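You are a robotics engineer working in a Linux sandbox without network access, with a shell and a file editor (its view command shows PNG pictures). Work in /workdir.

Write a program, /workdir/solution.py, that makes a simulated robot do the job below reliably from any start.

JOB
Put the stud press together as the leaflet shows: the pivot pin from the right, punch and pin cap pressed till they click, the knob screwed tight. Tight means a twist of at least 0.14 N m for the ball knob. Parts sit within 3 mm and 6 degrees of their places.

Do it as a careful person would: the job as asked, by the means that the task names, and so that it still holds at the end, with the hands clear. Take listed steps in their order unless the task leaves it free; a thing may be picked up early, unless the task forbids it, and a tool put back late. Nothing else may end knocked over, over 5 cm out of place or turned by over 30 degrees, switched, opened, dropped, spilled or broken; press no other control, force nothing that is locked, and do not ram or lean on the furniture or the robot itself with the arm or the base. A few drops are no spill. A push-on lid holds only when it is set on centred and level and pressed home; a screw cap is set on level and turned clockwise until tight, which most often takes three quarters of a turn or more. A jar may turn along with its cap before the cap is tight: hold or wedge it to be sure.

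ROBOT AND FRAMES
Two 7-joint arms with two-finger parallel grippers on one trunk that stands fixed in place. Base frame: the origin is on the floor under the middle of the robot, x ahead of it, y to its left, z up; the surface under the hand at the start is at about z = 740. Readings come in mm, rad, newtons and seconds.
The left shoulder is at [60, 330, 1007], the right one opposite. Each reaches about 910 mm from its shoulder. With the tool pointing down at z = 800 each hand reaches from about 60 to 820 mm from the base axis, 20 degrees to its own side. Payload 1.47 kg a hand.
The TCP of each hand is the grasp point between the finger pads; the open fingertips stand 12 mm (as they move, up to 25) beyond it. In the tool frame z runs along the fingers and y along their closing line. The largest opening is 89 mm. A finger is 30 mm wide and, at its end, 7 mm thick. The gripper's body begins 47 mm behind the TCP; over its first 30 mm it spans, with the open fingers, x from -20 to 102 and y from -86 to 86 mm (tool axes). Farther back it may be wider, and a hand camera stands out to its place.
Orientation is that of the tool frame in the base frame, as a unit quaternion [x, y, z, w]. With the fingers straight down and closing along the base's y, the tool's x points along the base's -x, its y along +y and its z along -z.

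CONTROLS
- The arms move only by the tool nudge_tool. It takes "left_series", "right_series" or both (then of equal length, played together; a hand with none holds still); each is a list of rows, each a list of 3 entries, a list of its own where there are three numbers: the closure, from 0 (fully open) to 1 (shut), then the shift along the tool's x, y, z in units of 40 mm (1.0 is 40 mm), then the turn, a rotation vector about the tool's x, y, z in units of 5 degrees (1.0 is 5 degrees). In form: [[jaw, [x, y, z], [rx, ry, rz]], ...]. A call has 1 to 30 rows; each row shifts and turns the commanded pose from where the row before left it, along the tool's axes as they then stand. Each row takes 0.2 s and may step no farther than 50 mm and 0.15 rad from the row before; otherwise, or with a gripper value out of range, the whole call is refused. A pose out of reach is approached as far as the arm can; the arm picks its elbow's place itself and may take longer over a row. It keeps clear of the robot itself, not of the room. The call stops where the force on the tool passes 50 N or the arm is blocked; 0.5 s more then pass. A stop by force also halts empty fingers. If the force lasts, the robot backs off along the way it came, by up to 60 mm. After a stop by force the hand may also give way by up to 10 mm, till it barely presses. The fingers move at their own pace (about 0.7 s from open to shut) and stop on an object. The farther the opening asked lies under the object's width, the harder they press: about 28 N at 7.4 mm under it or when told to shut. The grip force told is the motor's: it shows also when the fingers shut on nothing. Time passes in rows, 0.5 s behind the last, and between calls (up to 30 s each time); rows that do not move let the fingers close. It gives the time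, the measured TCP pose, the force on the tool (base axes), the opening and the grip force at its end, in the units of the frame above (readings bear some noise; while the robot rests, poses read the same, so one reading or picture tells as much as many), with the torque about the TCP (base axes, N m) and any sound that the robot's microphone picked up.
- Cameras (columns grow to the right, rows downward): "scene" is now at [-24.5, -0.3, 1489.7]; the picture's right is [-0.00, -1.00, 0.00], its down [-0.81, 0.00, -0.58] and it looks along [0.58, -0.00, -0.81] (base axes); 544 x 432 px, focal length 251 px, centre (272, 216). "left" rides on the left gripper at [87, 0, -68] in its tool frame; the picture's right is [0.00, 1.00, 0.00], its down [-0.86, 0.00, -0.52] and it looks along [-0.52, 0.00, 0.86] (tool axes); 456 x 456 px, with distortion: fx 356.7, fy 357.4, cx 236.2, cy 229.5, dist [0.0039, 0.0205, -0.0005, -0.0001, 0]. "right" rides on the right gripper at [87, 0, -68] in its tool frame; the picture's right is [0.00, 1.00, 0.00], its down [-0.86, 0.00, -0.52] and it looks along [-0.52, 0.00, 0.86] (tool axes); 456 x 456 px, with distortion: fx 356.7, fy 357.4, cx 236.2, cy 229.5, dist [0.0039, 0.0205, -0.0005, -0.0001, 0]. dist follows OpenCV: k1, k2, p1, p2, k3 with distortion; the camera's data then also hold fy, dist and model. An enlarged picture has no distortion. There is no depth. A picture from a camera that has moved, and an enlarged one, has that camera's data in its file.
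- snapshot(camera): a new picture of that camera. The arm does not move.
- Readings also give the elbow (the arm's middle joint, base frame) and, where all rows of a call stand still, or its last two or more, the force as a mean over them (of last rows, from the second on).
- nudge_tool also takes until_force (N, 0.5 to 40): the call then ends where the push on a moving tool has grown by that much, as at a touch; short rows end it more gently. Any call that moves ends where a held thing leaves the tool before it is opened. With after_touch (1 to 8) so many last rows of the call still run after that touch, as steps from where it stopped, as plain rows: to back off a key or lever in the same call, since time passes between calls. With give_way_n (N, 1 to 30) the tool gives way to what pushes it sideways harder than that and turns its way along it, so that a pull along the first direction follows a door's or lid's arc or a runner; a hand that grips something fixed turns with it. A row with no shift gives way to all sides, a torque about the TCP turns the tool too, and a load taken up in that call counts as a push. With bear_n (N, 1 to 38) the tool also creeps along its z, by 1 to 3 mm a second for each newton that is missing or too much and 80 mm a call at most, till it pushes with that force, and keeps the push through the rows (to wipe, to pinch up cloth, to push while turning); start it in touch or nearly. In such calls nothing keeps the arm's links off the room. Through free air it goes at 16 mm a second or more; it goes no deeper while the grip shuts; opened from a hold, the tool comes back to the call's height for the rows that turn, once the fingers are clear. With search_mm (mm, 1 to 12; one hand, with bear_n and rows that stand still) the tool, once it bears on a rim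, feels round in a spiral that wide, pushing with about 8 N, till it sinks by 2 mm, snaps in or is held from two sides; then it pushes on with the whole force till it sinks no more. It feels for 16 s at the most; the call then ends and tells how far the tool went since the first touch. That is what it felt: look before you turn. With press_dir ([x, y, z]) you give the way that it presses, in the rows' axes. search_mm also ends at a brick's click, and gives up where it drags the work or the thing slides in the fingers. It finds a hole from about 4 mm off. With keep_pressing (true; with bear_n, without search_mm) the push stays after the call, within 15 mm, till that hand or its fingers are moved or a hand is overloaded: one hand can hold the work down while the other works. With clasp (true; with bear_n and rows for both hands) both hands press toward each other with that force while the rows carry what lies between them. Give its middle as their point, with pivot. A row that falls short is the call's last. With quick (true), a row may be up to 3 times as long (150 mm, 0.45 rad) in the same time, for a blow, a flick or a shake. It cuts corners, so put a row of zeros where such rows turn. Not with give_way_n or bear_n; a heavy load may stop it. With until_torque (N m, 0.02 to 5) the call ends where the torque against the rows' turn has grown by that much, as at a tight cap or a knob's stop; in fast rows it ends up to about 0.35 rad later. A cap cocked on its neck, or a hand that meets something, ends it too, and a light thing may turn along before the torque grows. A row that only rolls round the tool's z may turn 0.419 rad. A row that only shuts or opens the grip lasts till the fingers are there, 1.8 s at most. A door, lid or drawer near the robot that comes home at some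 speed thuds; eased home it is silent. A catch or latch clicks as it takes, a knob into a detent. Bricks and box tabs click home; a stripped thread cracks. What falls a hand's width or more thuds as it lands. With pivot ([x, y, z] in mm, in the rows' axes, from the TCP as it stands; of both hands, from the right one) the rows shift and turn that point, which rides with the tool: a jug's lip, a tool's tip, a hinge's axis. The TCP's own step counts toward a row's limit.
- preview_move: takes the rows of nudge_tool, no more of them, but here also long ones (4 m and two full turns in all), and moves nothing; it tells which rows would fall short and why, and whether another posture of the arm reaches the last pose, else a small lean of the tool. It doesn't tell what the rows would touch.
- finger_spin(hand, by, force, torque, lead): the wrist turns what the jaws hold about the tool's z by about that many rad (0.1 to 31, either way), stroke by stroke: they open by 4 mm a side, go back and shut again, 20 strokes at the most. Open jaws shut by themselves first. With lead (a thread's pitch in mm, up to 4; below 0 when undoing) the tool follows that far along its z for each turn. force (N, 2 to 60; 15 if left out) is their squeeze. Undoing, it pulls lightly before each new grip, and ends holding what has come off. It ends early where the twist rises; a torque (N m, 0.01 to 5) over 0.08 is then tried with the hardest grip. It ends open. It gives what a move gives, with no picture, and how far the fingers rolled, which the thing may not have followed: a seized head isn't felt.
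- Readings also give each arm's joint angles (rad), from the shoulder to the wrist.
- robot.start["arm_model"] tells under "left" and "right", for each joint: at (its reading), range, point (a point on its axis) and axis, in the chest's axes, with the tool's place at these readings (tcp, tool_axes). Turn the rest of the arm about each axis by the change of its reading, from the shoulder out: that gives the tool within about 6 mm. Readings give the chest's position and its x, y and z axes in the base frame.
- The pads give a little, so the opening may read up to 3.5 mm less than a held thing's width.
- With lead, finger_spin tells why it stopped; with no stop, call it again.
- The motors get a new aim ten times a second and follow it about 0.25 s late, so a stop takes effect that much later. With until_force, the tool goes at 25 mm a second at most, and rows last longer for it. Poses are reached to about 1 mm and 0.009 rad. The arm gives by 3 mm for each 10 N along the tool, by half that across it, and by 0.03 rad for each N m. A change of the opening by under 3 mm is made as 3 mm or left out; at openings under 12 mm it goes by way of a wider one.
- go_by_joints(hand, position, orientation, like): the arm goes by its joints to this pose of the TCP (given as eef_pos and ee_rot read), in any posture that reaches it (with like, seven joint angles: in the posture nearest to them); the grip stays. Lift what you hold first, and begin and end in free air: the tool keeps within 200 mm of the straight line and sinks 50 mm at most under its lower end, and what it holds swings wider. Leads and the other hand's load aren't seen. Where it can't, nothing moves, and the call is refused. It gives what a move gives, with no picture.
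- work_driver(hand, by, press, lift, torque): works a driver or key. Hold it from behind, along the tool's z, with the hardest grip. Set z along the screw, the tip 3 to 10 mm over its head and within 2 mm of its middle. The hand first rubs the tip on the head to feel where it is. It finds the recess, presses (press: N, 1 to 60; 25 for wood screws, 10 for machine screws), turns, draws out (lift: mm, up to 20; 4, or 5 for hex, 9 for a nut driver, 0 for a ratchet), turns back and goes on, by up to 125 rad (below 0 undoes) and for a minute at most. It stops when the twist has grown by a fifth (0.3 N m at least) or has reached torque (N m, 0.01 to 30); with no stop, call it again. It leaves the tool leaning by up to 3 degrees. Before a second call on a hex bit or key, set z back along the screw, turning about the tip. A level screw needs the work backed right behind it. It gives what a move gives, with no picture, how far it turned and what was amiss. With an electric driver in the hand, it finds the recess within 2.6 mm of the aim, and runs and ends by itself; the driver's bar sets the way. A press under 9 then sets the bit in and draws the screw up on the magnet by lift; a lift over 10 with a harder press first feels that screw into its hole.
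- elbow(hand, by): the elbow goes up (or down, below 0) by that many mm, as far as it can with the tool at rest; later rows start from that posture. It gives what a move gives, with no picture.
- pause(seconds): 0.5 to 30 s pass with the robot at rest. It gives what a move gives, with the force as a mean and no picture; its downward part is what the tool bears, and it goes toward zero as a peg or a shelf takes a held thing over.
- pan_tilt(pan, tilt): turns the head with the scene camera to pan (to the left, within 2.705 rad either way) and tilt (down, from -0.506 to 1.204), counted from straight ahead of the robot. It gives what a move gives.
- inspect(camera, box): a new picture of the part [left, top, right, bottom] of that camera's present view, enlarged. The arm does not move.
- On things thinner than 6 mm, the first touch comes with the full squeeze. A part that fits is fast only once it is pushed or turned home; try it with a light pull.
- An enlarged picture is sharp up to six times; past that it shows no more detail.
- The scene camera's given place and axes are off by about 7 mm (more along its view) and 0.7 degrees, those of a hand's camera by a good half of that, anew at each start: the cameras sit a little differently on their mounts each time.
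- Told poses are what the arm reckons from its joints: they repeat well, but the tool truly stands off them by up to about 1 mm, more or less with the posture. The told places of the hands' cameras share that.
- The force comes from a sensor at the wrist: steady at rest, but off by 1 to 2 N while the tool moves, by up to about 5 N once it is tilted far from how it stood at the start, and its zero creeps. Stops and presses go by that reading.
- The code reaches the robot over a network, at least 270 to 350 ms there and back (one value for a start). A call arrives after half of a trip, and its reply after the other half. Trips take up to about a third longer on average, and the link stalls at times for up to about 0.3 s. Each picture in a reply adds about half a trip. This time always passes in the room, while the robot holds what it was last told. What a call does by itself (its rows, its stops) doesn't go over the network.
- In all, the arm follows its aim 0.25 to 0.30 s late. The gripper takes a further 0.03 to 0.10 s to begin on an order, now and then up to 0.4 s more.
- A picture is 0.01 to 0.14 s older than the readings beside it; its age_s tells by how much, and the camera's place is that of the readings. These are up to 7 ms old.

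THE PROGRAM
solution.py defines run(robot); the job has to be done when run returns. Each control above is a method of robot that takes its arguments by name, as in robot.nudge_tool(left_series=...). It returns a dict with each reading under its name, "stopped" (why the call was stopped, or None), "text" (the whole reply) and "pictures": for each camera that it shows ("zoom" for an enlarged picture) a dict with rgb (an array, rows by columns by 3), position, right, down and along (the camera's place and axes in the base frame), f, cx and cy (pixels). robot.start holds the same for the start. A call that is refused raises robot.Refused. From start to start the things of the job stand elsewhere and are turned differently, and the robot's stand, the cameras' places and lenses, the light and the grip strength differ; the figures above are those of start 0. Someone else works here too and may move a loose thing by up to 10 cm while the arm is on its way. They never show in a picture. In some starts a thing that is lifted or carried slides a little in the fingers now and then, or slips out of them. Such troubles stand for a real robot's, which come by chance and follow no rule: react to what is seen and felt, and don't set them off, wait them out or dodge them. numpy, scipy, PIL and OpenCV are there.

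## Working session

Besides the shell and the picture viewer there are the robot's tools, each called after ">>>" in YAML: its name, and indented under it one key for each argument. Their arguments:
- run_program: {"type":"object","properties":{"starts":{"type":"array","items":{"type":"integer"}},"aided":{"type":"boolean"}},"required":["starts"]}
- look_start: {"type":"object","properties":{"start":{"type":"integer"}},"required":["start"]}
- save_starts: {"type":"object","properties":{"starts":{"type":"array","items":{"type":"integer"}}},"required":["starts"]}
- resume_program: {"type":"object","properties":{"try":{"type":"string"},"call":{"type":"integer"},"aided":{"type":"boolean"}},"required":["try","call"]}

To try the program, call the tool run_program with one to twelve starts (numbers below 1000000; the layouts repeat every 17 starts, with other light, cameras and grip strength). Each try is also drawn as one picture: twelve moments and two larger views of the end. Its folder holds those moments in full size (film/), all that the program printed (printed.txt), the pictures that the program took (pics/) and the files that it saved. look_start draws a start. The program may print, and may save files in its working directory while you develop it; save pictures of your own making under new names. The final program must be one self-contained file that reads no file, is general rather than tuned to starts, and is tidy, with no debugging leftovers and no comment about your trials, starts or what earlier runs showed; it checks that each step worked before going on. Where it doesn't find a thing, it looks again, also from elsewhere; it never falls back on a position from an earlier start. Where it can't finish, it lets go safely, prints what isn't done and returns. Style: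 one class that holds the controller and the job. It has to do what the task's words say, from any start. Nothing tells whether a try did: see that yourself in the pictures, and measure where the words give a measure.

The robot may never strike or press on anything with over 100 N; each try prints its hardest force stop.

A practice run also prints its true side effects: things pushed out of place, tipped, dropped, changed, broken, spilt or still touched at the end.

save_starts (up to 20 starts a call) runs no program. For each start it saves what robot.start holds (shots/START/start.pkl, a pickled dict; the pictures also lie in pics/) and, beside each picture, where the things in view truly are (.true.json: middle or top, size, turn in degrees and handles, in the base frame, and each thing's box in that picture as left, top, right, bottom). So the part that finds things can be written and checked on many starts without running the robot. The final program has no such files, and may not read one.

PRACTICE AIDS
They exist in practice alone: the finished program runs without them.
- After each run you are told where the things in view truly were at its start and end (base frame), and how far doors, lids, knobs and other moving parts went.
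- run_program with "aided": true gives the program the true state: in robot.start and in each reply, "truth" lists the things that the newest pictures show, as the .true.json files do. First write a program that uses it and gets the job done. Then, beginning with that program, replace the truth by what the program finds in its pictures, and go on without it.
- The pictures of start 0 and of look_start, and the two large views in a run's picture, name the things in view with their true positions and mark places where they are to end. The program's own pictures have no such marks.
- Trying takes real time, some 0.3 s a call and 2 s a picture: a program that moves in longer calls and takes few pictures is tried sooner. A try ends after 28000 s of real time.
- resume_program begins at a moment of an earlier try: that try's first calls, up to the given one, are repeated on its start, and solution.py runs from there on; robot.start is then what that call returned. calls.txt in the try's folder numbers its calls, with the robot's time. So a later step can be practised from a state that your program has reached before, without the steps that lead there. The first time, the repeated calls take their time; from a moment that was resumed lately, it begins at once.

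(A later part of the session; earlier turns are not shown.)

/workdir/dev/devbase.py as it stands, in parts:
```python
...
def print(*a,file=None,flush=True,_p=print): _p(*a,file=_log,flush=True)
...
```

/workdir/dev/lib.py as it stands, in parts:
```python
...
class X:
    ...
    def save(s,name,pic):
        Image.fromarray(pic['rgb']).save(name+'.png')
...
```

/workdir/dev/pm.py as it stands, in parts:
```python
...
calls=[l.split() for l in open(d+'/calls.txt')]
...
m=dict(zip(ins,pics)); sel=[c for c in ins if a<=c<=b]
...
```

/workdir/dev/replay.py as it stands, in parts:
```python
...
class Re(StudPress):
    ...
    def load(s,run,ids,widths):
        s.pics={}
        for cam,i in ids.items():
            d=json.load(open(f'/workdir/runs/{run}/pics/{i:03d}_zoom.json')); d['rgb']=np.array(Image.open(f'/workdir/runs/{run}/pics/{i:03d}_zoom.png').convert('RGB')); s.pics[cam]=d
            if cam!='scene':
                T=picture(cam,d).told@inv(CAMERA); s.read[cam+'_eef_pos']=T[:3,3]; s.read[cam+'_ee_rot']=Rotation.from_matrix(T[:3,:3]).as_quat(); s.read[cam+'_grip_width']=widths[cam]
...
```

>>> run_program:
  starts: [1018,1019,1020,1021,1022]

```text
start 1018: the program ran to its end; ended at 1036 s after 478 calls; force stops 0; side effects: none; picture: runs/059_start1018/film.png
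truly, at the start (base frame, mm): cup die middle [450.0, -185.0, 791.0], turned -90.0 degrees; return spring middle [605.0, 141.0, 762.0], turned 144.0 degrees; press ram middle [478.0, 155.0, 797.0], turned 112.0 degrees; press lever middle [364.0, -100.0, 765.0], turned -96.0 degrees; pivot pin middle [560.0, -185.0, 777.0], turned 90.0 degrees; stud punch middle [505.0, -185.0, 792.0], turned -90.0 degrees; pin cap middle [368.0, 197.0, 756.0], turned 10.0 degrees; ball knob middle [388.0, 144.0, 768.0], turned -160.0 degrees; press frame middle [480.0, 10.0, 857.0], turned -90.0 degrees; press board middle [475.0, 10.0, 765.0], turned -90.0 degrees; folded teal t-shirt middle [485.0, 386.0, 770.0], turned -89.0 degrees; yellow t-shirt middle [410.0, -377.0, 766.0], its own corners (two of the hem, then the upper outer ends) [[466.0, -332.0, 760.0], [463.0, -364.0, 745.0], [407.0, -349.0, 745.0], [464.0, -481.0, 745.0]], the middle of its top edge [376.0, -393.0, 748.0], 23% lying open; folded teal t-shirt middle [491.0, 391.0, 750.0], turned -91.0 degrees
truly, at the end (base frame, mm): return spring middle [471.0, 7.0, 920.0], turned 103.0 degrees; press ram middle [471.0, 7.0, 895.0], turned 84.0 degrees; press lever middle [424.0, 7.0, 958.0], turned -89.0 degrees; pin cap middle [508.0, 30.0, 954.0], turned -179.0 degrees; ball knob middle [342.0, 6.0, 980.0], turned 177.0 degrees; yellow t-shirt middle [410.0, -377.0, 766.0], its own corners (two of the hem, then the upper outer ends) [[466.0, -332.0, 760.0], [463.0, -364.0, 745.0], [407.0, -349.0, 745.0], [464.0, -481.0, 745.0]], the middle of its top edge [376.0, -393.0, 748.0], 23% lying open; folded teal t-shirt middle [485.0, 386.0, 770.0], turned -89.0 degrees; folded teal t-shirt middle [491.0, 391.0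, 750.0], turned -91.0 degrees; shirt tray middle [520.0, -385.0, 760.0], turned -90.0 degrees; address label middle [583.0, -635.0, 815.0], turned -90.0 degrees
The knob stands a twist of 0.22 N m.
The stud press is put together.

start 1019: the program ran to its end; ended at 1150 s after 608 calls; force stops 0; side effects: none; picture: runs/059_start1019/film.png
truly, at the start (base frame, mm): cup die middle [400.0, -185.0, 791.0], turned -90.0 degrees; return spring middle [333.0, 228.0, 762.0], turned -100.0 degrees; press ram middle [484.0, 196.0, 797.0], turned 159.0 degrees; press lever middle [427.0, -105.0, 765.0], turned -90.0 degrees; pivot pin middle [510.0, -185.0, 777.0], turned 90.0 degrees; stud punch middle [455.0, -185.0, 792.0], turned -90.0 degrees; pin cap middle [396.0, 224.0, 756.0], turned -143.0 degrees; ball knob middle [406.0, 158.0, 768.0], turned -155.0 degrees; press frame middle [430.0, 10.0, 857.0], turned -90.0 degrees; yellow t-shirt middle [360.0, -377.0, 766.0], its own corners (two of the hem, then the upper outer ends) [[416.0, -332.0, 760.0], [414.0, -364.0, 745.0], [357.0, -349.0, 745.0], [414.0, -481.0, 745.0]], the middle of its top edge [326.0, -393.0, 748.0], 23% lying open; press board middle [425.0, 10.0, 765.0], turned -90.0 degrees; shirt tray middle [470.0, -385.0, 760.0], turned -90.0 degrees; red t-shirt middle [586.0, -377.0, 767.0], its own corners (two of the hem, then the upper outer ends) [[675.0, -358.0, 746.0], [604.0, -299.0, 759.0], [530.0, -290.0, 755.0], [621.0, -479.0, 745.0]], the middle of its top edge [478.0, -345.0, 758.0], 24% lying open; folded teal t-shirt middle [435.0, 386.0, 770.0], turned -89.0 degrees; folded teal t-shirt middle [441.0, 392.0, 750.0], turned -91.0 degrees
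truly, at the end (base frame, mm): return spring middle [420.0, 9.0, 920.0], turned -135.0 degrees; press ram middle [421.0, 9.0, 895.0], turned 22.0 degrees; press lever middle [375.0, 9.0, 958.0], turned -90.0 degrees; pivot pin middle [458.0, 8.0, 954.0], turned 0.0 degrees; pin cap middle [458.0, 32.0, 954.0], turned 0.0 degrees; ball knob middle [293.0, 9.0, 980.0], turned -117.0 degrees; yellow t-shirt middle [360.0, -377.0, 766.0], its own corners (two of the hem, then the upper outer ends) [[416.0, -332.0, 760.0], [414.0, -364.0, 745.0], [357.0, -349.0, 745.0], [414.0, -481.0, 745.0]], the middle of its top edge [326.0, -393.0, 748.0], 23% lying open; folded teal t-shirt middle [435.0, 386.0, 770.0], turned -89.0 degrees; folded teal t-shirt middle [441.0, 392.0, 750.0], turned -91.0 degrees; shirt tray middle [470.0, -385.0, 760.0], turned -90.0 degrees; address label middle [533.0, -635.0, 815.0], turned -90.0 degrees; red t-shirt middle [586.0, -377.0, 767.0], its own corners (two of the hem, then the upper outer ends) [[675.0, -358.0, 746.0], [604.0, -299.0, 759.0], [530.0, -290.0, 755.0], [621.0, -479.0, 745.0]], the middle of its top edge [478.0, -345.0, 758.0], 24% lying open
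At the spring: the spring is no longer where it was.
At the knob: the knob has moved in the fingers.
The knob stands a twist of 0.21 N m.
The stud press is put together.

start 1020: the program ran to its end; ended at 1053 s after 503 calls; force stops 0; side effects: none; picture: runs/059_start1020/film.png
truly, at the start (base frame, mm): cup die middle [450.0, -235.0, 791.0], turned -90.0 degrees; return spring middle [640.0, 61.0, 752.0], turned -87.0 degrees; press ram middle [516.0, 111.0, 797.0], turned -79.0 degrees; press lever middle [477.0, -155.0, 765.0], turned -90.0 degrees; pivot pin middle [560.0, -235.0, 777.0], turned 90.0 degrees; stud punch middle [505.0, -235.0, 792.0], turned -90.0 degrees; pin cap middle [463.0, 137.0, 756.0], turned -43.0 degrees; ball knob middle [403.0, 54.0, 768.0], turned -170.0 degrees; press frame middle [480.0, -40.0, 857.0], turned -90.0 degrees; press board middle [475.0, -40.0, 765.0], turned -90.0 degrees; yellow t-shirt middle [410.0, -427.0, 766.0], its own corners (two of the hem, then the upper outer ends) [[466.0, -382.0, 760.0], [464.0, -414.0, 745.0], [407.0, -399.0, 745.0], [464.0, -531.0, 745.0]], the middle of its top edge [376.0, -443.0, 748.0], 23% lying open; shirt tray middle [520.0, -435.0, 760.0], turned -90.0 degrees; folded teal t-shirt middle [485.0, 336.0, 770.0], turned -89.0 degrees; red t-shirt middle [636.0, -427.0, 767.0], its own corners (two of the hem, then the upper outer ends) [[725.0, -408.0, 746.0], [654.0, -349.0, 759.0], [580.0, -340.0, 755.0], [671.0, -529.0, 745.0]], the middle of its top edge [528.0, -395.0, 758.0], 24% lying open; folded teal t-shirt middle [491.0, 342.0, 750.0], turned -91.0 degrees
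truly, at the end (base frame, mm): return spring middle [470.0, -41.0, 920.0], turned 92.0 degrees; press ram middle [470.0, -41.0, 895.0], turned -88.0 degrees; press lever middle [425.0, -41.0, 958.0], turned -90.0 degrees; pin cap middle [508.0, -18.0, 954.0], turned 0.0 degrees; ball knob middle [343.0, -41.0, 980.0], turned 139.0 degrees; yellow t-shirt middle [410.0, -427.0, 766.0], its own corners (two of the hem, then the upper outer ends) [[466.0, -382.0, 760.0], [464.0, -414.0, 745.0], [407.0, -399.0, 745.0], [464.0, -531.0, 745.0]], the middle of its top edge [376.0, -443.0, 748.0], 23% lying open; folded teal t-shirt middle [485.0, 336.0, 770.0], turned -89.0 degrees; folded teal t-shirt middle [491.0, 342.0, 750.0], turned -91.0 degrees; shirt tray middle [520.0, -435.0, 760.0], turned -90.0 degrees
The knob stands a twist of 0.23 N m.
The stud press is put together.

start 1021: the program ran to its end; ended at 986 s after 498 calls; force stops 0; side effects: none; picture: runs/059_start1021/film.png
truly, at the start (base frame, mm): cup die middle [400.0, -185.0, 791.0], turned -90.0 degrees; return spring middle [308.0, 117.0, 762.0], turned -117.0 degrees; press ram middle [399.0, 244.0, 797.0], turned 9.0 degrees; press lever middle [355.0, -98.0, 765.0], turned -108.0 degrees; pivot pin middle [510.0, -185.0, 777.0], turned 90.0 degrees; stud punch middle [455.0, -185.0, 792.0], turned -90.0 degrees; ball knob middle [340.0, 177.0, 768.0], turned -152.0 degrees; folded teal t-shirt middle [435.0, 386.0, 770.0], turned -89.0 degrees; folded teal t-shirt middle [441.0, 391.0, 750.0], turned -91.0 degrees; press frame middle [430.0, 10.0, 857.0], turned -90.0 degrees; press board middle [425.0, 10.0, 765.0], turned -90.0 degrees; stud press leaflet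 middle [785.0, 255.0, 873.0], turned -107.0 degrees; yellow t-shirt middle [360.0, -377.0, 766.0], its own corners (two of the hem, then the upper outer ends) [[416.0, -332.0, 760.0], [413.0, -364.0, 745.0], [357.0, -349.0, 745.0], [414.0, -481.0, 745.0]], the middle of its top edge [326.0, -393.0, 748.0], 23% lying open
truly, at the end (base frame, mm): press ram middle [420.0, 8.0, 895.0], turned -158.0 degrees; press lever middle [374.0, 7.0, 958.0], turned -89.0 degrees; pin cap middle [458.0, 31.0, 954.0], turned 1.0 degrees; ball knob middle [292.0, 6.0, 980.0], turned -84.0 degrees; yellow t-shirt middle [360.0, -377.0, 766.0], its own corners (two of the hem, then the upper outer ends) [[416.0, -332.0, 760.0], [413.0, -364.0, 745.0], [357.0, -349.0, 745.0], [414.0, -481.0, 745.0]], the middle of its top edge [326.0, -393.0, 748.0], 23% lying open; folded teal t-shirt middle [435.0, 386.0, 770.0], turned -89.0 degrees; folded teal t-shirt middle [441.0, 391.0, 750.0], turned -91.0 degrees; shirt tray middle [470.0, -385.0, 760.0], turned -90.0 degrees; address label middle [533.0, -635.0, 815.0], turned -90.0 degrees; red t-shirt middle [585.0, -378.0, 767.0], its own corners (two of the hem, then the upper outer ends) [[674.0, -358.0, 746.0], [604.0, -299.0, 759.0], [530.0, -290.0, 755.0], [620.0, -479.0, 745.0]], the middle of its top edge [478.0, -345.0, 758.0], 24% lying open
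truly, parts that move: brown mailer lid turns from 90 (shut) to 0 (open) degrees: -0 at the start, -0 to -0 on the way, -0 at the end; brown mailer back wall turns from 90 (shut) to 0 (open) degrees: -0 at the start, -0 to -0 on the way, -0 at the end; brown mailer left lid wing turns from 90 (shut) to 0 (open) degrees: 0 at the start, 0 to 0 on the way, 0 at the end; brown mailer tuck flap turns from 90 (shut) to 0 (open) degrees: -0 at the start, -0 to -0 on the way, -0 at the end; brown mailer left back ear turns from 90 (shut) to 0 (open) degrees: 0 at the start, 0 to 0 on the way, 0 at the end; brown mailer right lid wing turns from 90 (shut) to 0 (open) degrees: 0 at the start, 0 to 0 on the way, 0 at the end
The knob stands a twist of 0.22 N m.
The stud press is put together.

start 1022: the program ran to its end; ended at 1044 s after 514 calls; force stops 0; side effects: none; picture: runs/059_start1022/film.png
truly, at the start (base frame, mm): cup die middle [400.0, -185.0, 791.0], turned -90.0 degrees; return spring middle [352.0, 231.0, 762.0], turned -166.0 degrees; press ram middle [461.0, 131.0, 797.0], turned -64.0 degrees; press lever middle [500.0, -121.0, 765.0], turned -85.0 degrees; pivot pin middle [510.0, -185.0, 777.0], turned 90.0 degrees; stud punch middle [455.0, -185.0, 792.0], turned -90.0 degrees; pin cap middle [401.0, 187.0, 756.0], turned -108.0 degrees; ball knob middle [304.0, 104.0, 768.0], turned 15.0 degrees; press frame middle [430.0, 10.0, 857.0], turned -90.0 degrees; press board middle [425.0, 10.0, 765.0], turned -90.0 degrees; folded teal t-shirt middle [435.0, 386.0, 770.0], turned -89.0 degrees; yellow t-shirt middle [360.0, -377.0, 766.0], its own corners (two of the hem, then the upper outer ends) [[416.0, -332.0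, 760.0], [414.0, -364.0, 745.0], [357.0, -349.0, 745.0], [414.0, -481.0, 745.0]], the middle of its top edge [326.0, -393.0, 748.0], 23% lying open; stud press leaflet middle [700.0, 260.0, 873.0], turned -85.0 degrees; folded teal t-shirt middle [441.0, 392.0, 750.0], turned -91.0 degrees; shirt tray middle [470.0, -385.0, 760.0], turned -90.0 degrees; red t-shirt middle [586.0, -377.0, 767.0], its own corners (two of the hem, then the upper outer ends) [[675.0, -358.0, 746.0], [604.0, -299.0, 759.0], [530.0, -290.0, 755.0], [621.0, -479.0, 745.0]], the middle of its top edge [478.0, -345.0, 758.0], 24% lying open
truly, at the end (base frame, mm): return spring middle [421.0, 12.0, 920.0], turned -62.0 degrees; press ram middle [420.0, 12.0, 895.0], turned -99.0 degrees; press lever middle [375.0, 12.0, 958.0], turned -91.0 degrees; pin cap middle [459.0, 34.0, 954.0], turned -1.0 degrees; ball knob middle [293.0, 13.0, 980.0], turned 51.0 degrees; yellow t-shirt middle [360.0, -377.0, 766.0], its own corners (two of the hem, then the upper outer ends) [[416.0, -332.0, 760.0], [414.0, -364.0, 745.0], [357.0, -349.0, 745.0], [414.0, -481.0, 745.0]], the middle of its top edge [326.0, -393.0, 748.0], 23% lying open; folded teal t-shirt middle [435.0, 386.0, 770.0], turned -89.0 degrees; folded teal t-shirt middle [441.0, 392.0, 750.0], turned -91.0 degrees; shirt tray middle [470.0, -385.0, 760.0], turned -90.0 degrees; address label middle [533.0, -635.0, 815.0], turned -90.0 degrees; red t-shirt middle [586.0, -377.0, 767.0], its own corners (two of the hem, then the upper outer ends) [[675.0, -358.0, 746.0], [604.0, -299.0, 759.0], [530.0, -290.0, 755.0], [621.0, -479.0, 745.0]], the middle of its top edge [478.0, -345.0, 758.0], 24% lying open
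truly, parts that move: brown mailer left front ear turns from 90 (shut) to 0 (open) degrees: -0 at the start, -0 to -0 on the way, -0 at the end; brown mailer front wall turns from 90 (shut) to 0 (open) degrees: 0 at the start, 0 to 0 on the way, 0 at the end; brown mailer left outer wall turns from 90 (shut) to 0 (open) degrees: -0 at the start, -0 to -0 on the way, -0 at the end; brown mailer left wall top turns from 90 (shut) to 0 (open) degrees: 0 at the start, 0 to 0 on the way, 0 at the end; brown mailer left inner wall turns from 90 (shut) to 0 (open) degrees: 0 at the start, 0 to 0 on the way, 0 at the end
The knob stands a twist of 0.21 N m.
The stud press is put together.
```

```bash
cd /workdir; cat dev/endpics.py; python3 dev/endpics.py 059
```

```text
# endpics.py run-prefix... : per start the punch check, the press before the knob, and the end
import glob,os,sys,json
import numpy as np
from PIL import Image, ImageDraw
rows=[]
for d in sorted(sum([glob.glob(f'/workdir/runs/{p}_start*') for p in sys.argv[1:]],[])):
    pics=sorted(glob.glob(d+'/pics/*_zoom.png'),key=lambda f:int(os.path.basename(f).split('_')[0]))
    J=[json.load(open(p[:-4]+'.json')) for p in pics]
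    calls=[l.split() for l in open(d+'/calls.txt')]; ins=[int(c[0]) for c in calls if c[3]=='inspect']
    low=[k for k,j in enumerate(J) if j['position'][2]<960 and abs(j['along'][2])<0.8 and abs(j['position'][1])<260 and j['along'][0]>0.5]
    last=max([k for k in low if k<len(J)*0.78] or [0])
    ends=sorted(glob.glob(d+'/film/*.png'))
    F=Image.open(d+'/film.png').convert('RGB'); end=F.crop((240,715,380,855)).resize((230,230),Image.BICUBIC)
    ims=[Image.open(p).convert('RGB').resize((230,230)) for p in (pics[last],)]+[end]
    R=Image.new('RGB',(460,230))
    for k,i in enumerate(ims): R.paste(i,(230*k,0))
    ImageDraw.Draw(R).text((3,3),d[-9:],fill=(255,0,0)); rows.append(R)
W=Image.new('RGB',(460*3,230*((len(rows)+2)//3)))
for k,r in enumerate(rows): W.paste(r,(460*(k%3),230*(k//3)))
W.save('/tmp/m.png')
```

View /tmp/m.png

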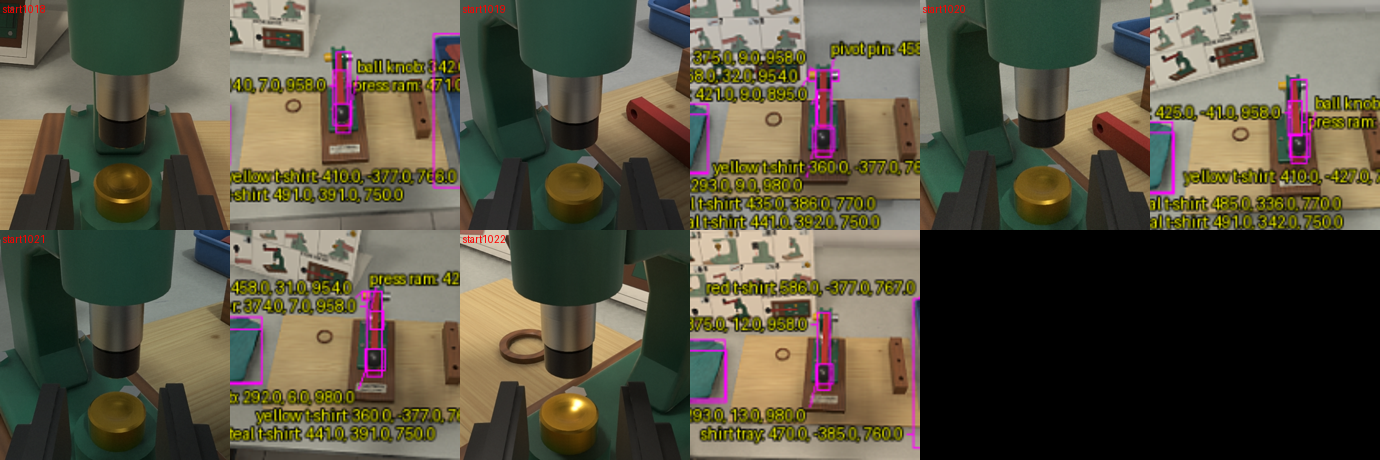

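>>> run_program:
  starts: [1023,1024,1025,1026,1027]

```text
start 1023: the program ran to its end; ended at 984 s after 480 calls; force stops 0; side effects: none; picture: runs/060_start1023/film.png
truly, at the start (base frame, mm): cup die middle [450.0, -235.0, 791.0], turned -90.0 degrees; return spring middle [347.0, 101.0, 762.0], turned -147.0 degrees; press ram middle [673.0, 196.0, 752.0], turned 105.0 degrees; press lever middle [425.0, -187.0, 765.0], turned 95.0 degrees; pivot pin middle [560.0, -235.0, 777.0], turned 90.0 degrees; stud punch middle [505.0, -235.0, 792.0], turned -90.0 degrees; pin cap middle [430.0, 110.0, 756.0], turned 60.0 degrees; ball knob middle [483.0, 56.0, 768.0], turned -88.0 degrees; press frame middle [480.0, -40.0, 857.0], turned -90.0 degrees; press board middle [475.0, -40.0, 765.0], turned -90.0 degrees; folded teal t-shirt middle [485.0, 336.0, 770.0], turned -89.0 degrees; yellow t-shirt middle [410.0, -427.0, 766.0], its own corners (two of the hem, then the upper outer ends) [[466.0, -382.0, 760.0], [464.0, -414.0, 745.0], [407.0, -399.0, 745.0], [464.0, -531.0, 745.0]], the middle of its top edge [376.0, -443.0, 748.0], 23% lying open; folded teal t-shirt middle [491.0, 342.0, 750.0], turned -91.0 degrees
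truly, at the end (base frame, mm): return spring middle [471.0, -42.0, 920.0], turned -133.0 degrees; press ram middle [471.0, -42.0, 895.0], turned -82.0 degrees; press lever middle [425.0, -41.0, 958.0], turned -90.0 degrees; pin cap middle [509.0, -19.0, 954.0], turned -180.0 degrees; ball knob middle [343.0, -41.0, 980.0], turned -22.0 degrees; yellow t-shirt middle [410.0, -427.0, 766.0], its own corners (two of the hem, then the upper outer ends) [[466.0, -382.0, 760.0], [464.0, -414.0, 745.0], [407.0, -399.0, 745.0], [464.0, -531.0, 745.0]], the middle of its top edge [376.0, -443.0, 748.0], 23% lying open; folded teal t-shirt middle [485.0, 336.0, 770.0], turned -89.0 degrees; folded teal t-shirt middle [491.0, 342.0, 750.0], turned -91.0 degrees; shirt tray middle [520.0, -435.0, 760.0], turned -90.0 degrees
truly, parts that move: brown mailer left front ear turns from 90 (shut) to 0 (open) degrees: -0 at the start, -0 to -0 on the way, -0 at the end; brown mailer left inner wall turns from 90 (shut) to 0 (open) degrees: 0 at the start, 0 to 0 on the way, 0 at the end; brown mailer left wall top turns from 90 (shut) to 0 (open) degrees: 0 at the start, 0 to 0 on the way, 0 at the end; brown mailer left outer wall turns from 90 (shut) to 0 (open) degrees: -0 at the start, -0 to -0 on the way, -0 at the end; brown mailer front wall turns from 90 (shut) to 0 (open) degrees: 0 at the start, 0 to 0 on the way, 0 at the end
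The knob stands a twist of 0.24 N m.
The stud press is put together.

start 1024: the program ran to its end; ended at 1095 s after 547 calls; force stops 0; side effects: none; picture: runs/060_start1024/film.png
truly, at the start (base frame, mm): cup die middle [400.0, -135.0, 791.0], turned -90.0 degrees; return spring middle [301.0, 283.0, 762.0], turned -23.0 degrees; press ram middle [539.0, 207.0, 797.0], turned -136.0 degrees; press lever middle [426.0, -55.0, 765.0], turned -90.0 degrees; pivot pin middle [510.0, -135.0, 777.0], turned 90.0 degrees; stud punch middle [455.0, -135.0, 792.0], turned -90.0 degrees; pin cap middle [415.0, 288.0, 756.0], turned 16.0 degrees; ball knob middle [432.0, 239.0, 768.0], turned 161.0 degrees; press frame middle [430.0, 60.0, 857.0], turned -90.0 degrees; press board middle [425.0, 60.0, 765.0], turned -90.0 degrees; folded teal t-shirt middle [435.0, 436.0, 770.0], turned -89.0 degrees; yellow t-shirt middle [360.0, -327.0, 766.0], its own corners (two of the hem, then the upper outer ends) [[416.0, -282.0, 760.0], [413.0, -314.0, 745.0], [357.0, -299.0, 745.0], [414.0, -431.0, 745.0]], the middle of its top edge [326.0, -343.0, 748.0], 23% lying open; folded teal t-shirt middle [441.0, 441.0, 750.0], turned -91.0 degrees; shirt tray middle [470.0, -335.0, 760.0], turned -90.0 degrees; red t-shirt middle [585.0, -328.0, 767.0], its own corners (two of the hem, then the upper outer ends) [[674.0, -308.0, 746.0], [604.0, -249.0, 759.0], [530.0, -240.0, 755.0], [620.0, -429.0, 745.0]], the middle of its top edge [478.0, -295.0, 758.0], 24% lying open
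truly, at the end (base frame, mm): return spring middle [420.0, 57.0, 920.0], turned 83.0 degrees; press ram middle [420.0, 57.0, 895.0], turned -11.0 degrees; press lever middle [374.0, 56.0, 958.0], turned -89.0 degrees; pin cap middle [458.0, 80.0, 954.0], turned 1.0 degrees; ball knob middle [292.0, 55.0, 980.0], turned 170.0 degrees; folded teal t-shirt middle [435.0, 436.0, 770.0], turned -89.0 degrees; yellow t-shirt middle [360.0, -327.0, 766.0], its own corners (two of the hem, then the upper outer ends) [[416.0, -282.0, 760.0], [413.0, -314.0, 745.0], [357.0, -299.0, 745.0], [414.0, -431.0, 745.0]], the middle of its top edge [326.0, -343.0, 748.0], 23% lying open; folded teal t-shirt middle [441.0, 441.0, 750.0], turned -91.0 degrees; address label middle [533.0, -585.0, 815.0], turned -90.0 degrees; shirt tray middle [470.0, -335.0, 760.0], turned -90.0 degrees; brown mailer left inner wall middle [365.0, -631.0, 741.0], turned to 0.0 degrees (shut 90.0, open 0.0); red t-shirt middle [585.0, -328.0, 767.0], its own corners (two of the hem, then the upper outer ends) [[674.0, -308.0, 746.0], [604.0, -249.0, 759.0], [530.0, -240.0, 755.0], [620.0, -429.0, 745.0]], the middle of its top edge [478.0, -295.0, 758.0], 24% lying open; label feeder middle [576.0, -585.0, 777.0], turned -90.0 degrees
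truly, parts that move: brown mailer left inner wall turns from 90 (shut) to 0 (open) degrees: 0 at the start, 0 to 0 on the way, 0 at the end
At the knob: the knob has moved in the fingers.
The knob stands a twist of 0.23 N m.
The stud press is put together.

start 1025: the program ran to its end; ended at 1106 s after 563 calls; force stops 0; side effects: none; picture: runs/060_start1025/film.png
truly, at the start (base frame, mm): cup die middle [500.0, -135.0, 791.0], turned -90.0 degrees; return spring middle [617.0, 296.0, 762.0], turned -26.0 degrees; press ram middle [406.0, 234.0, 797.0], turned -177.0 degrees; press lever middle [630.0, -67.0, 765.0], turned -106.0 degrees; pivot pin middle [610.0, -135.0, 777.0], turned 90.0 degrees; stud punch middle [555.0, -135.0, 792.0], turned -90.0 degrees; pin cap middle [507.0, 214.0, 756.0], turned 178.0 degrees; ball knob middle [419.0, 161.0, 768.0], turned -39.0 degrees; press frame middle [530.0, 60.0, 857.0], turned -90.0 degrees; folded teal t-shirt middle [535.0, 436.0, 770.0], turned -89.0 degrees; press board middle [525.0, 60.0, 765.0], turned -90.0 degrees; folded teal t-shirt middle [541.0, 441.0, 750.0], turned -91.0 degrees; yellow t-shirt middle [460.0, -327.0, 766.0], its own corners (two of the hem, then the upper outer ends) [[516.0, -282.0, 760.0], [513.0, -314.0, 745.0], [457.0, -299.0, 745.0], [514.0, -431.0, 745.0]], the middle of its top edge [426.0, -343.0, 748.0], 23% lying open
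truly, at the end (base frame, mm): return spring middle [521.0, 58.0, 920.0], turned -71.0 degrees; press ram middle [521.0, 58.0, 895.0], turned -16.0 degrees; press lever middle [476.0, 58.0, 958.0], turned -90.0 degrees; pin cap middle [559.0, 81.0, 954.0], turned -180.0 degrees; ball knob middle [394.0, 58.0, 980.0], turned -63.0 degrees; yellow t-shirt middle [460.0, -327.0, 766.0], its own corners (two of the hem, then the upper outer ends) [[516.0, -282.0, 760.0], [513.0, -314.0, 745.0], [457.0, -299.0, 745.0], [514.0, -431.0, 745.0]], the middle of its top edge [426.0, -343.0, 748.0], 23% lying open; folded teal t-shirt middle [535.0, 436.0, 770.0], turned -89.0 degrees; folded teal t-shirt middle [541.0, 441.0, 750.0], turned -91.0 degrees; shirt tray middle [570.0, -335.0, 760.0], turned -90.0 degrees
truly, parts that move: brown mailer left inner wall turns from 90 (shut) to 0 (open) degrees: 0 at the start, 0 to 0 on the way, 0 at the end; brown mailer left wall top turns from 90 (shut) to 0 (open) degrees: 0 at the start, 0 to 0 on the way, 0 at the end
The knob stands a twist of 0.22 N m.
The stud press is put together.

start 1026: the program ran to its end; ended at 1051 s after 528 calls; force stops 0; side effects: none; picture: runs/060_start1026/film.png
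truly, at the start (base frame, mm): cup die middle [450.0, -235.0, 791.0], turned -90.0 degrees; return spring middle [383.0, 151.0, 762.0], turned -77.0 degrees; press ram middle [570.0, 56.0, 797.0], turned 127.0 degrees; press lever middle [477.0, -155.0, 765.0], turned -90.0 degrees; pivot pin middle [560.0, -235.0, 777.0], turned 90.0 degrees; stud punch middle [505.0, -235.0, 792.0], turned -90.0 degrees; pin cap middle [440.0, 188.0, 756.0], turned 152.0 degrees; ball knob middle [465.0, 120.0, 768.0], turned 110.0 degrees; press frame middle [480.0, -40.0, 857.0], turned -90.0 degrees; press board middle [475.0, -40.0, 765.0], turned -90.0 degrees; folded teal t-shirt middle [485.0, 336.0, 770.0], turned -89.0 degrees; yellow t-shirt middle [410.0, -427.0, 766.0], its own corners (two of the hem, then the upper outer ends) [[466.0, -382.0, 760.0], [464.0, -414.0, 745.0], [407.0, -399.0, 745.0], [464.0, -531.0, 745.0]], the middle of its top edge [376.0, -443.0, 748.0], 23% lying open; folded teal t-shirt middle [491.0, 342.0, 750.0], turned -91.0 degrees; shirt tray middle [520.0, -435.0, 760.0], turned -90.0 degrees; red t-shirt middle [636.0, -427.0, 767.0], its own corners (two of the hem, then the upper outer ends) [[725.0, -408.0, 746.0], [654.0, -349.0, 759.0], [580.0, -340.0, 755.0], [671.0, -529.0, 745.0]], the middle of its top edge [528.0, -395.0, 758.0], 24% lying open
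truly, at the end (base frame, mm): return spring middle [470.0, -43.0, 920.0], turned -45.0 degrees; press ram middle [470.0, -43.0, 895.0], turned 68.0 degrees; press lever middle [424.0, -43.0, 958.0], turned -89.0 degrees; pin cap middle [507.0, -19.0, 954.0], turned -179.0 degrees; ball knob middle [342.0, -45.0, 980.0], turned 85.0 degrees; yellow t-shirt middle [410.0, -427.0, 766.0], its own corners (two of the hem, then the upper outer ends) [[466.0, -382.0, 760.0], [464.0, -414.0, 745.0], [407.0, -399.0, 745.0], [464.0, -531.0, 745.0]], the middle of its top edge [376.0, -443.0, 748.0], 23% lying open; folded teal t-shirt middle [485.0, 336.0, 770.0], turned -89.0 degrees; folded teal t-shirt middle [491.0, 342.0, 750.0], turned -91.0 degrees; shirt tray middle [520.0, -435.0, 760.0], turned -90.0 degrees
At the ram: the ram slipped out.
The knob stands a twist of 0.24 N m.
The stud press is put together.

start 1027: the program ran to its end; ended at 1234 s after 671 calls; force stops 0; side effects: none; picture: runs/060_start1027/film.png
truly, at the start (base frame, mm): cup die middle [500.0, -185.0, 791.0], turned -90.0 degrees; return spring middle [555.0, 217.0, 762.0], turned 111.0 degrees; press ram middle [653.0, 240.0, 797.0], turned -101.0 degrees; press lever middle [527.0, -105.0, 765.0], turned -90.0 degrees; pivot pin middle [610.0, -185.0, 777.0], turned 90.0 degrees; stud punch middle [555.0, -185.0, 792.0], turned -90.0 degrees; pin cap middle [389.0, 232.0, 756.0], turned 138.0 degrees; ball knob middle [483.0, 167.0, 768.0], turned -109.0 degrees; press frame middle [530.0, 10.0, 857.0], turned -90.0 degrees; press board middle [525.0, 10.0, 765.0], turned -90.0 degrees; yellow t-shirt middle [460.0, -377.0, 766.0], its own corners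 (two of the hem, then the upper outer ends) [[516.0, -332.0, 760.0], [514.0, -364.0, 745.0], [457.0, -349.0, 745.0], [514.0, -481.0, 745.0]], the middle of its top edge [426.0, -393.0, 748.0], 23% lying open; folded teal t-shirt middle [535.0, 386.0, 770.0], turned -89.0 degrees; shirt tray middle [570.0, -385.0, 760.0], turned -90.0 degrees; folded teal t-shirt middle [541.0, 392.0, 750.0], turned -91.0 degrees; red t-shirt middle [686.0, -377.0, 767.0], its own corners (two of the hem, then the upper outer ends) [[775.0, -358.0, 746.0], [704.0, -299.0, 759.0], [630.0, -290.0, 755.0], [721.0, -479.0, 745.0]], the middle of its top edge [578.0, -345.0, 758.0], 24% lying open
truly, at the end (base frame, mm): return spring middle [520.0, 9.0, 920.0], turned 82.0 degrees; press ram middle [520.0, 9.0, 895.0], turned -48.0 degrees; press lever middle [475.0, 10.0, 958.0], turned -90.0 degrees; pivot pin middle [558.0, 8.0, 954.0], turned 0.0 degrees; pin cap middle [558.0, 32.0, 954.0], turned 180.0 degrees; ball knob middle [393.0, 10.0, 980.0], turned -147.0 degrees; yellow t-shirt middle [460.0, -377.0, 766.0], its own corners (two of the hem, then the upper outer ends) [[516.0, -332.0, 760.0], [514.0, -364.0, 745.0], [457.0, -349.0, 745.0], [514.0, -481.0, 745.0]], the middle of its top edge [426.0, -393.0, 748.0], 23% lying open; folded teal t-shirt middle [535.0, 386.0, 770.0], turned -89.0 degrees; folded teal t-shirt middle [541.0, 392.0, 750.0], turned -91.0 degrees; shirt tray middle [570.0, -385.0, 760.0], turned -90.0 degrees
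At the lever: the pin slipped out.
The knob stands a twist of 0.24 N m.
The stud press is put together.
```

```bash
cd /workdir && cp solution.py solution_v2_10of10.py && cp -r src src_v2; python3 dev/endpics.py 060
```

```text
(no output)
```

View /tmp/m.png

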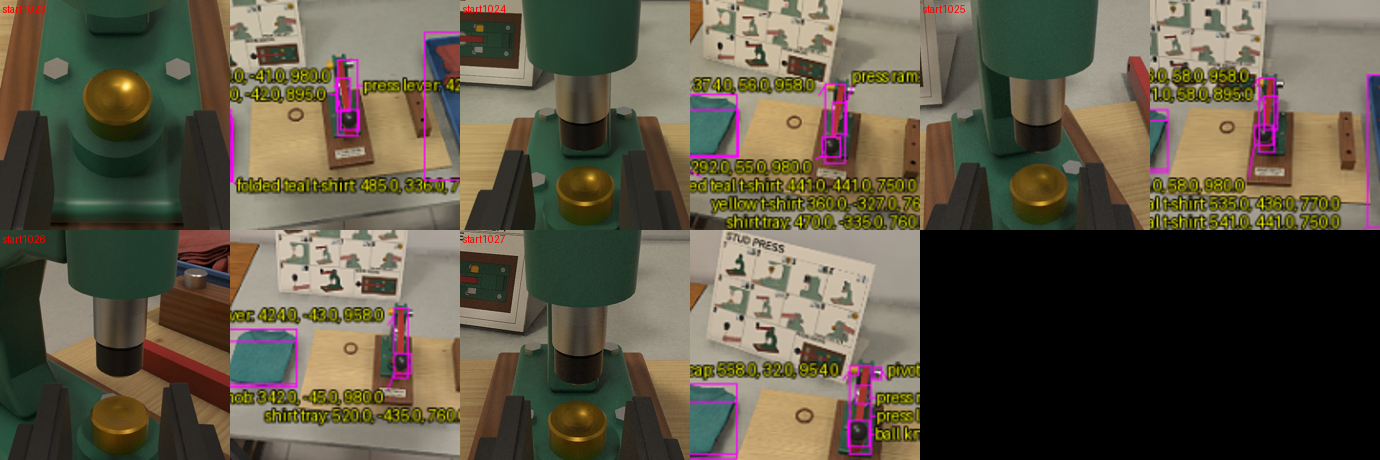

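```bash
cd /workdir && cat dev/pm.py; python3 - <<'E'
import glob,os,json
for n in (1023,):
    d=glob.glob(f'runs/060_start{n}')[0]
    pics=sorted(glob.glob(d+'/pics/*_zoom.png'),key=lambda f:int(os.path.basename(f).split('_')[0]))
    ins=[int(l.split()[0]) for l in open(d+'/calls.txt') if l.split()[3]=='inspect']
    for p,c in zip(pics,ins):
        j=json.load(open(p[:-4]+'.json'))
        if j['position'][2]<1000: print(c,os.path.basename(p),[round(x) for x in j['position']],[round(x,1) for x in j['along']])
for r in ('059_start1019','060_start1024'):
    L=[l.split() for l in open(f'runs/{r}/calls.txt')]
    k=[i for i,l in enumerate(L) if l[3]=='finger_spin'][0]
    print(r,' '.join(l[0]+l[3][0] for l in L[k-85:k+1]))
E
```

```text
# pm.py run-dir first last cols scale : montage of the pictures of these calls
import glob,os,sys
sys.path.insert(0,'/workdir/dev')
from PIL import Image, ImageDraw
d=sys.argv[1]; a,b,cols,sc=int(sys.argv[2]),int(sys.argv[3]),int(sys.argv[4]),float(sys.argv[5])
calls=[l.split() for l in open(d+'/calls.txt')]
ins=[int(c[0]) for c in calls if c[3]=='inspect']
pics=sorted(glob.glob(d+'/pics/*_zoom.png'),key=lambda f:int(os.path.basename(f).split('_')[0]))
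m=dict(zip(ins,pics)); sel=[c for c in ins if a<=c<=b]
ims=[Image.open(m[c]).convert('RGB') for c in sel]; ims=[i.resize((int(i.width*sc),int(i.height*sc))) for i in ims]
w=max(i.width for i in ims);h=max(i.height for i in ims); W=Image.new('RGB',(w*cols,h*((len(ims)+cols-1)//cols)))
for k,i in enumerate(ims): ImageDraw.Draw(i).text((3,3),str(sel[k]),fill=(255,255,0)); W.paste(i,((k%cols)*w,(k//cols)*h))
W.save('/tmp/m.png'); print(len(sel))
62 076_zoom.png [745, 321, 970] [-0.3, -0.5, -0.8]
74 091_zoom.png [366, -188, 938] [0.5, -0.3, -0.8]
88 107_zoom.png [653, -150, 943] [-0.7, 0.4, -0.5]
89 108_zoom.png [406, -40, 954] [0.6, 0.0, -0.8]
92 111_zoom.png [653, -150, 943] [-0.7, 0.4, -0.5]
93 112_zoom.png [423, -40, 945] [0.6, 0.0, -0.8]
99 119_zoom.png [653, -150, 943] [-0.7, 0.4, -0.5]
100 120_zoom.png [378, -40, 945] [0.6, 0.0, -0.8]
112 134_zoom.png [252, 125, 904] [0.5, -0.1, -0.9]
148 174_zoom.png [583, 196, 891] [0.5, -0.0, -0.9]
178 207_zoom.png [596, 184, 981] [-0.5, -0.9, -0.1]
182 211_zoom.png [596, 184, 981] [-0.5, -0.9, -0.1]
191 221_zoom.png [596, 184, 981] [-0.5, -0.9, -0.1]
199 230_zoom.png [444, -173, 938] [0.4, -0.4, -0.9]
250 285_zoom.png [412, 61, 919] [0.4, -0.7, -0.5]
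251 286_zoom.png [683, 102, 894] [-0.9, -0.5, -0.1]
275 311_zoom.png [413, 62, 917] [0.4, -0.8, -0.5]
290 327_zoom.png [382, -191, 899] [0.5, 0.0, -0.9]
291 328_zoom.png [383, -191, 899] [0.5, 0.0, -0.9]
327 366_zoom.png [603, -159, 939] [-0.3, -0.4, -0.9]
338 379_zoom.png [596, -198, 953] [-0.5, 0.8, 0.0]
342 383_zoom.png [597, -194, 953] [-0.5, 0.9, 0.0]
364 406_zoom.png [595, -198, 953] [-0.5, 0.9, 0.0]
367 409_zoom.png [595, -198, 953] [-0.5, 0.9, 0.0]
380 423_zoom.png [353, 67, 904] [0.4, 0.3, -0.9]
433 478_zoom.png [441, 132, 906] [0.3, -0.4, -0.9]
059_start1019 496g 497g 498i 499n 500g 501i 502i 503n 504n 505n 506n 507g 508g 509n 510g 511g 512i 513i 514i 515i 516i 517i 518i 519i 520n 521i 522i 523i 524n 525n 526n 527g 528g 529g 530i 531g 532g 533g 534g 535g 536i 537g 538i 539n 540n 541n 542n 543n 544n 545g 546g 547g 548i 549i 550n 551n 552n 553n 554g 555g 556i 557i 558n 559g 560g 561g 562g 563g 564i 565i 566i 567i 568i 569i 570n 571i 572i 573i 574n 575n 576g 577g 578g 579g 580g 581f
060_start1024 434g 435g 436g 437g 438g 439g 440i 441n 442g 443g 444i 445i 446n 447n 448n 449n 450g 451g 452n 453g 454g 455i 456i 457i 458i 459i 460i 461i 462i 463n 464i 465i 466i 467n 468n 469n 470g 471g 472g 473i 474g 475g 476g 477g 478g 479i 480g 481i 482n 483n 484n 485n 486n 487n 488g 489g 490i 491i 492n 493n 494n 495n 496g 497g 498g 499g 500i 501i 502n 503g 504g 505i 506i 507i 508i 509i 510i 511n 512i 513i 514i 515n 516n 517g 518g 519f
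```

```bash
cd /workdir && python3 dev/pm.py runs/060_start1023 274 276 3 0.45 && cp /tmp/m.png /tmp/a.png && python3 dev/pm.py runs/059_start1019 501 523 7 0.42 && cp /tmp/m.png /tmp/b.png && python3 dev/pm.py runs/060_start1024 444 466 7 0.42 && python3 - <<'E'
from PIL import Image
I=[Image.open(f'/tmp/{x}.png') for x in 'abm']
W=Image.new('RGB',(max(i.width for i in I),sum(i.height for i in I)));y=0
for i in I: W.paste(i,(0,y)); y+=i.height
print(W.size); W.thumbnail((1500,1500)); W.save('/tmp/m.png')
E
```

```text
3
13
13
(1596, 969)
```

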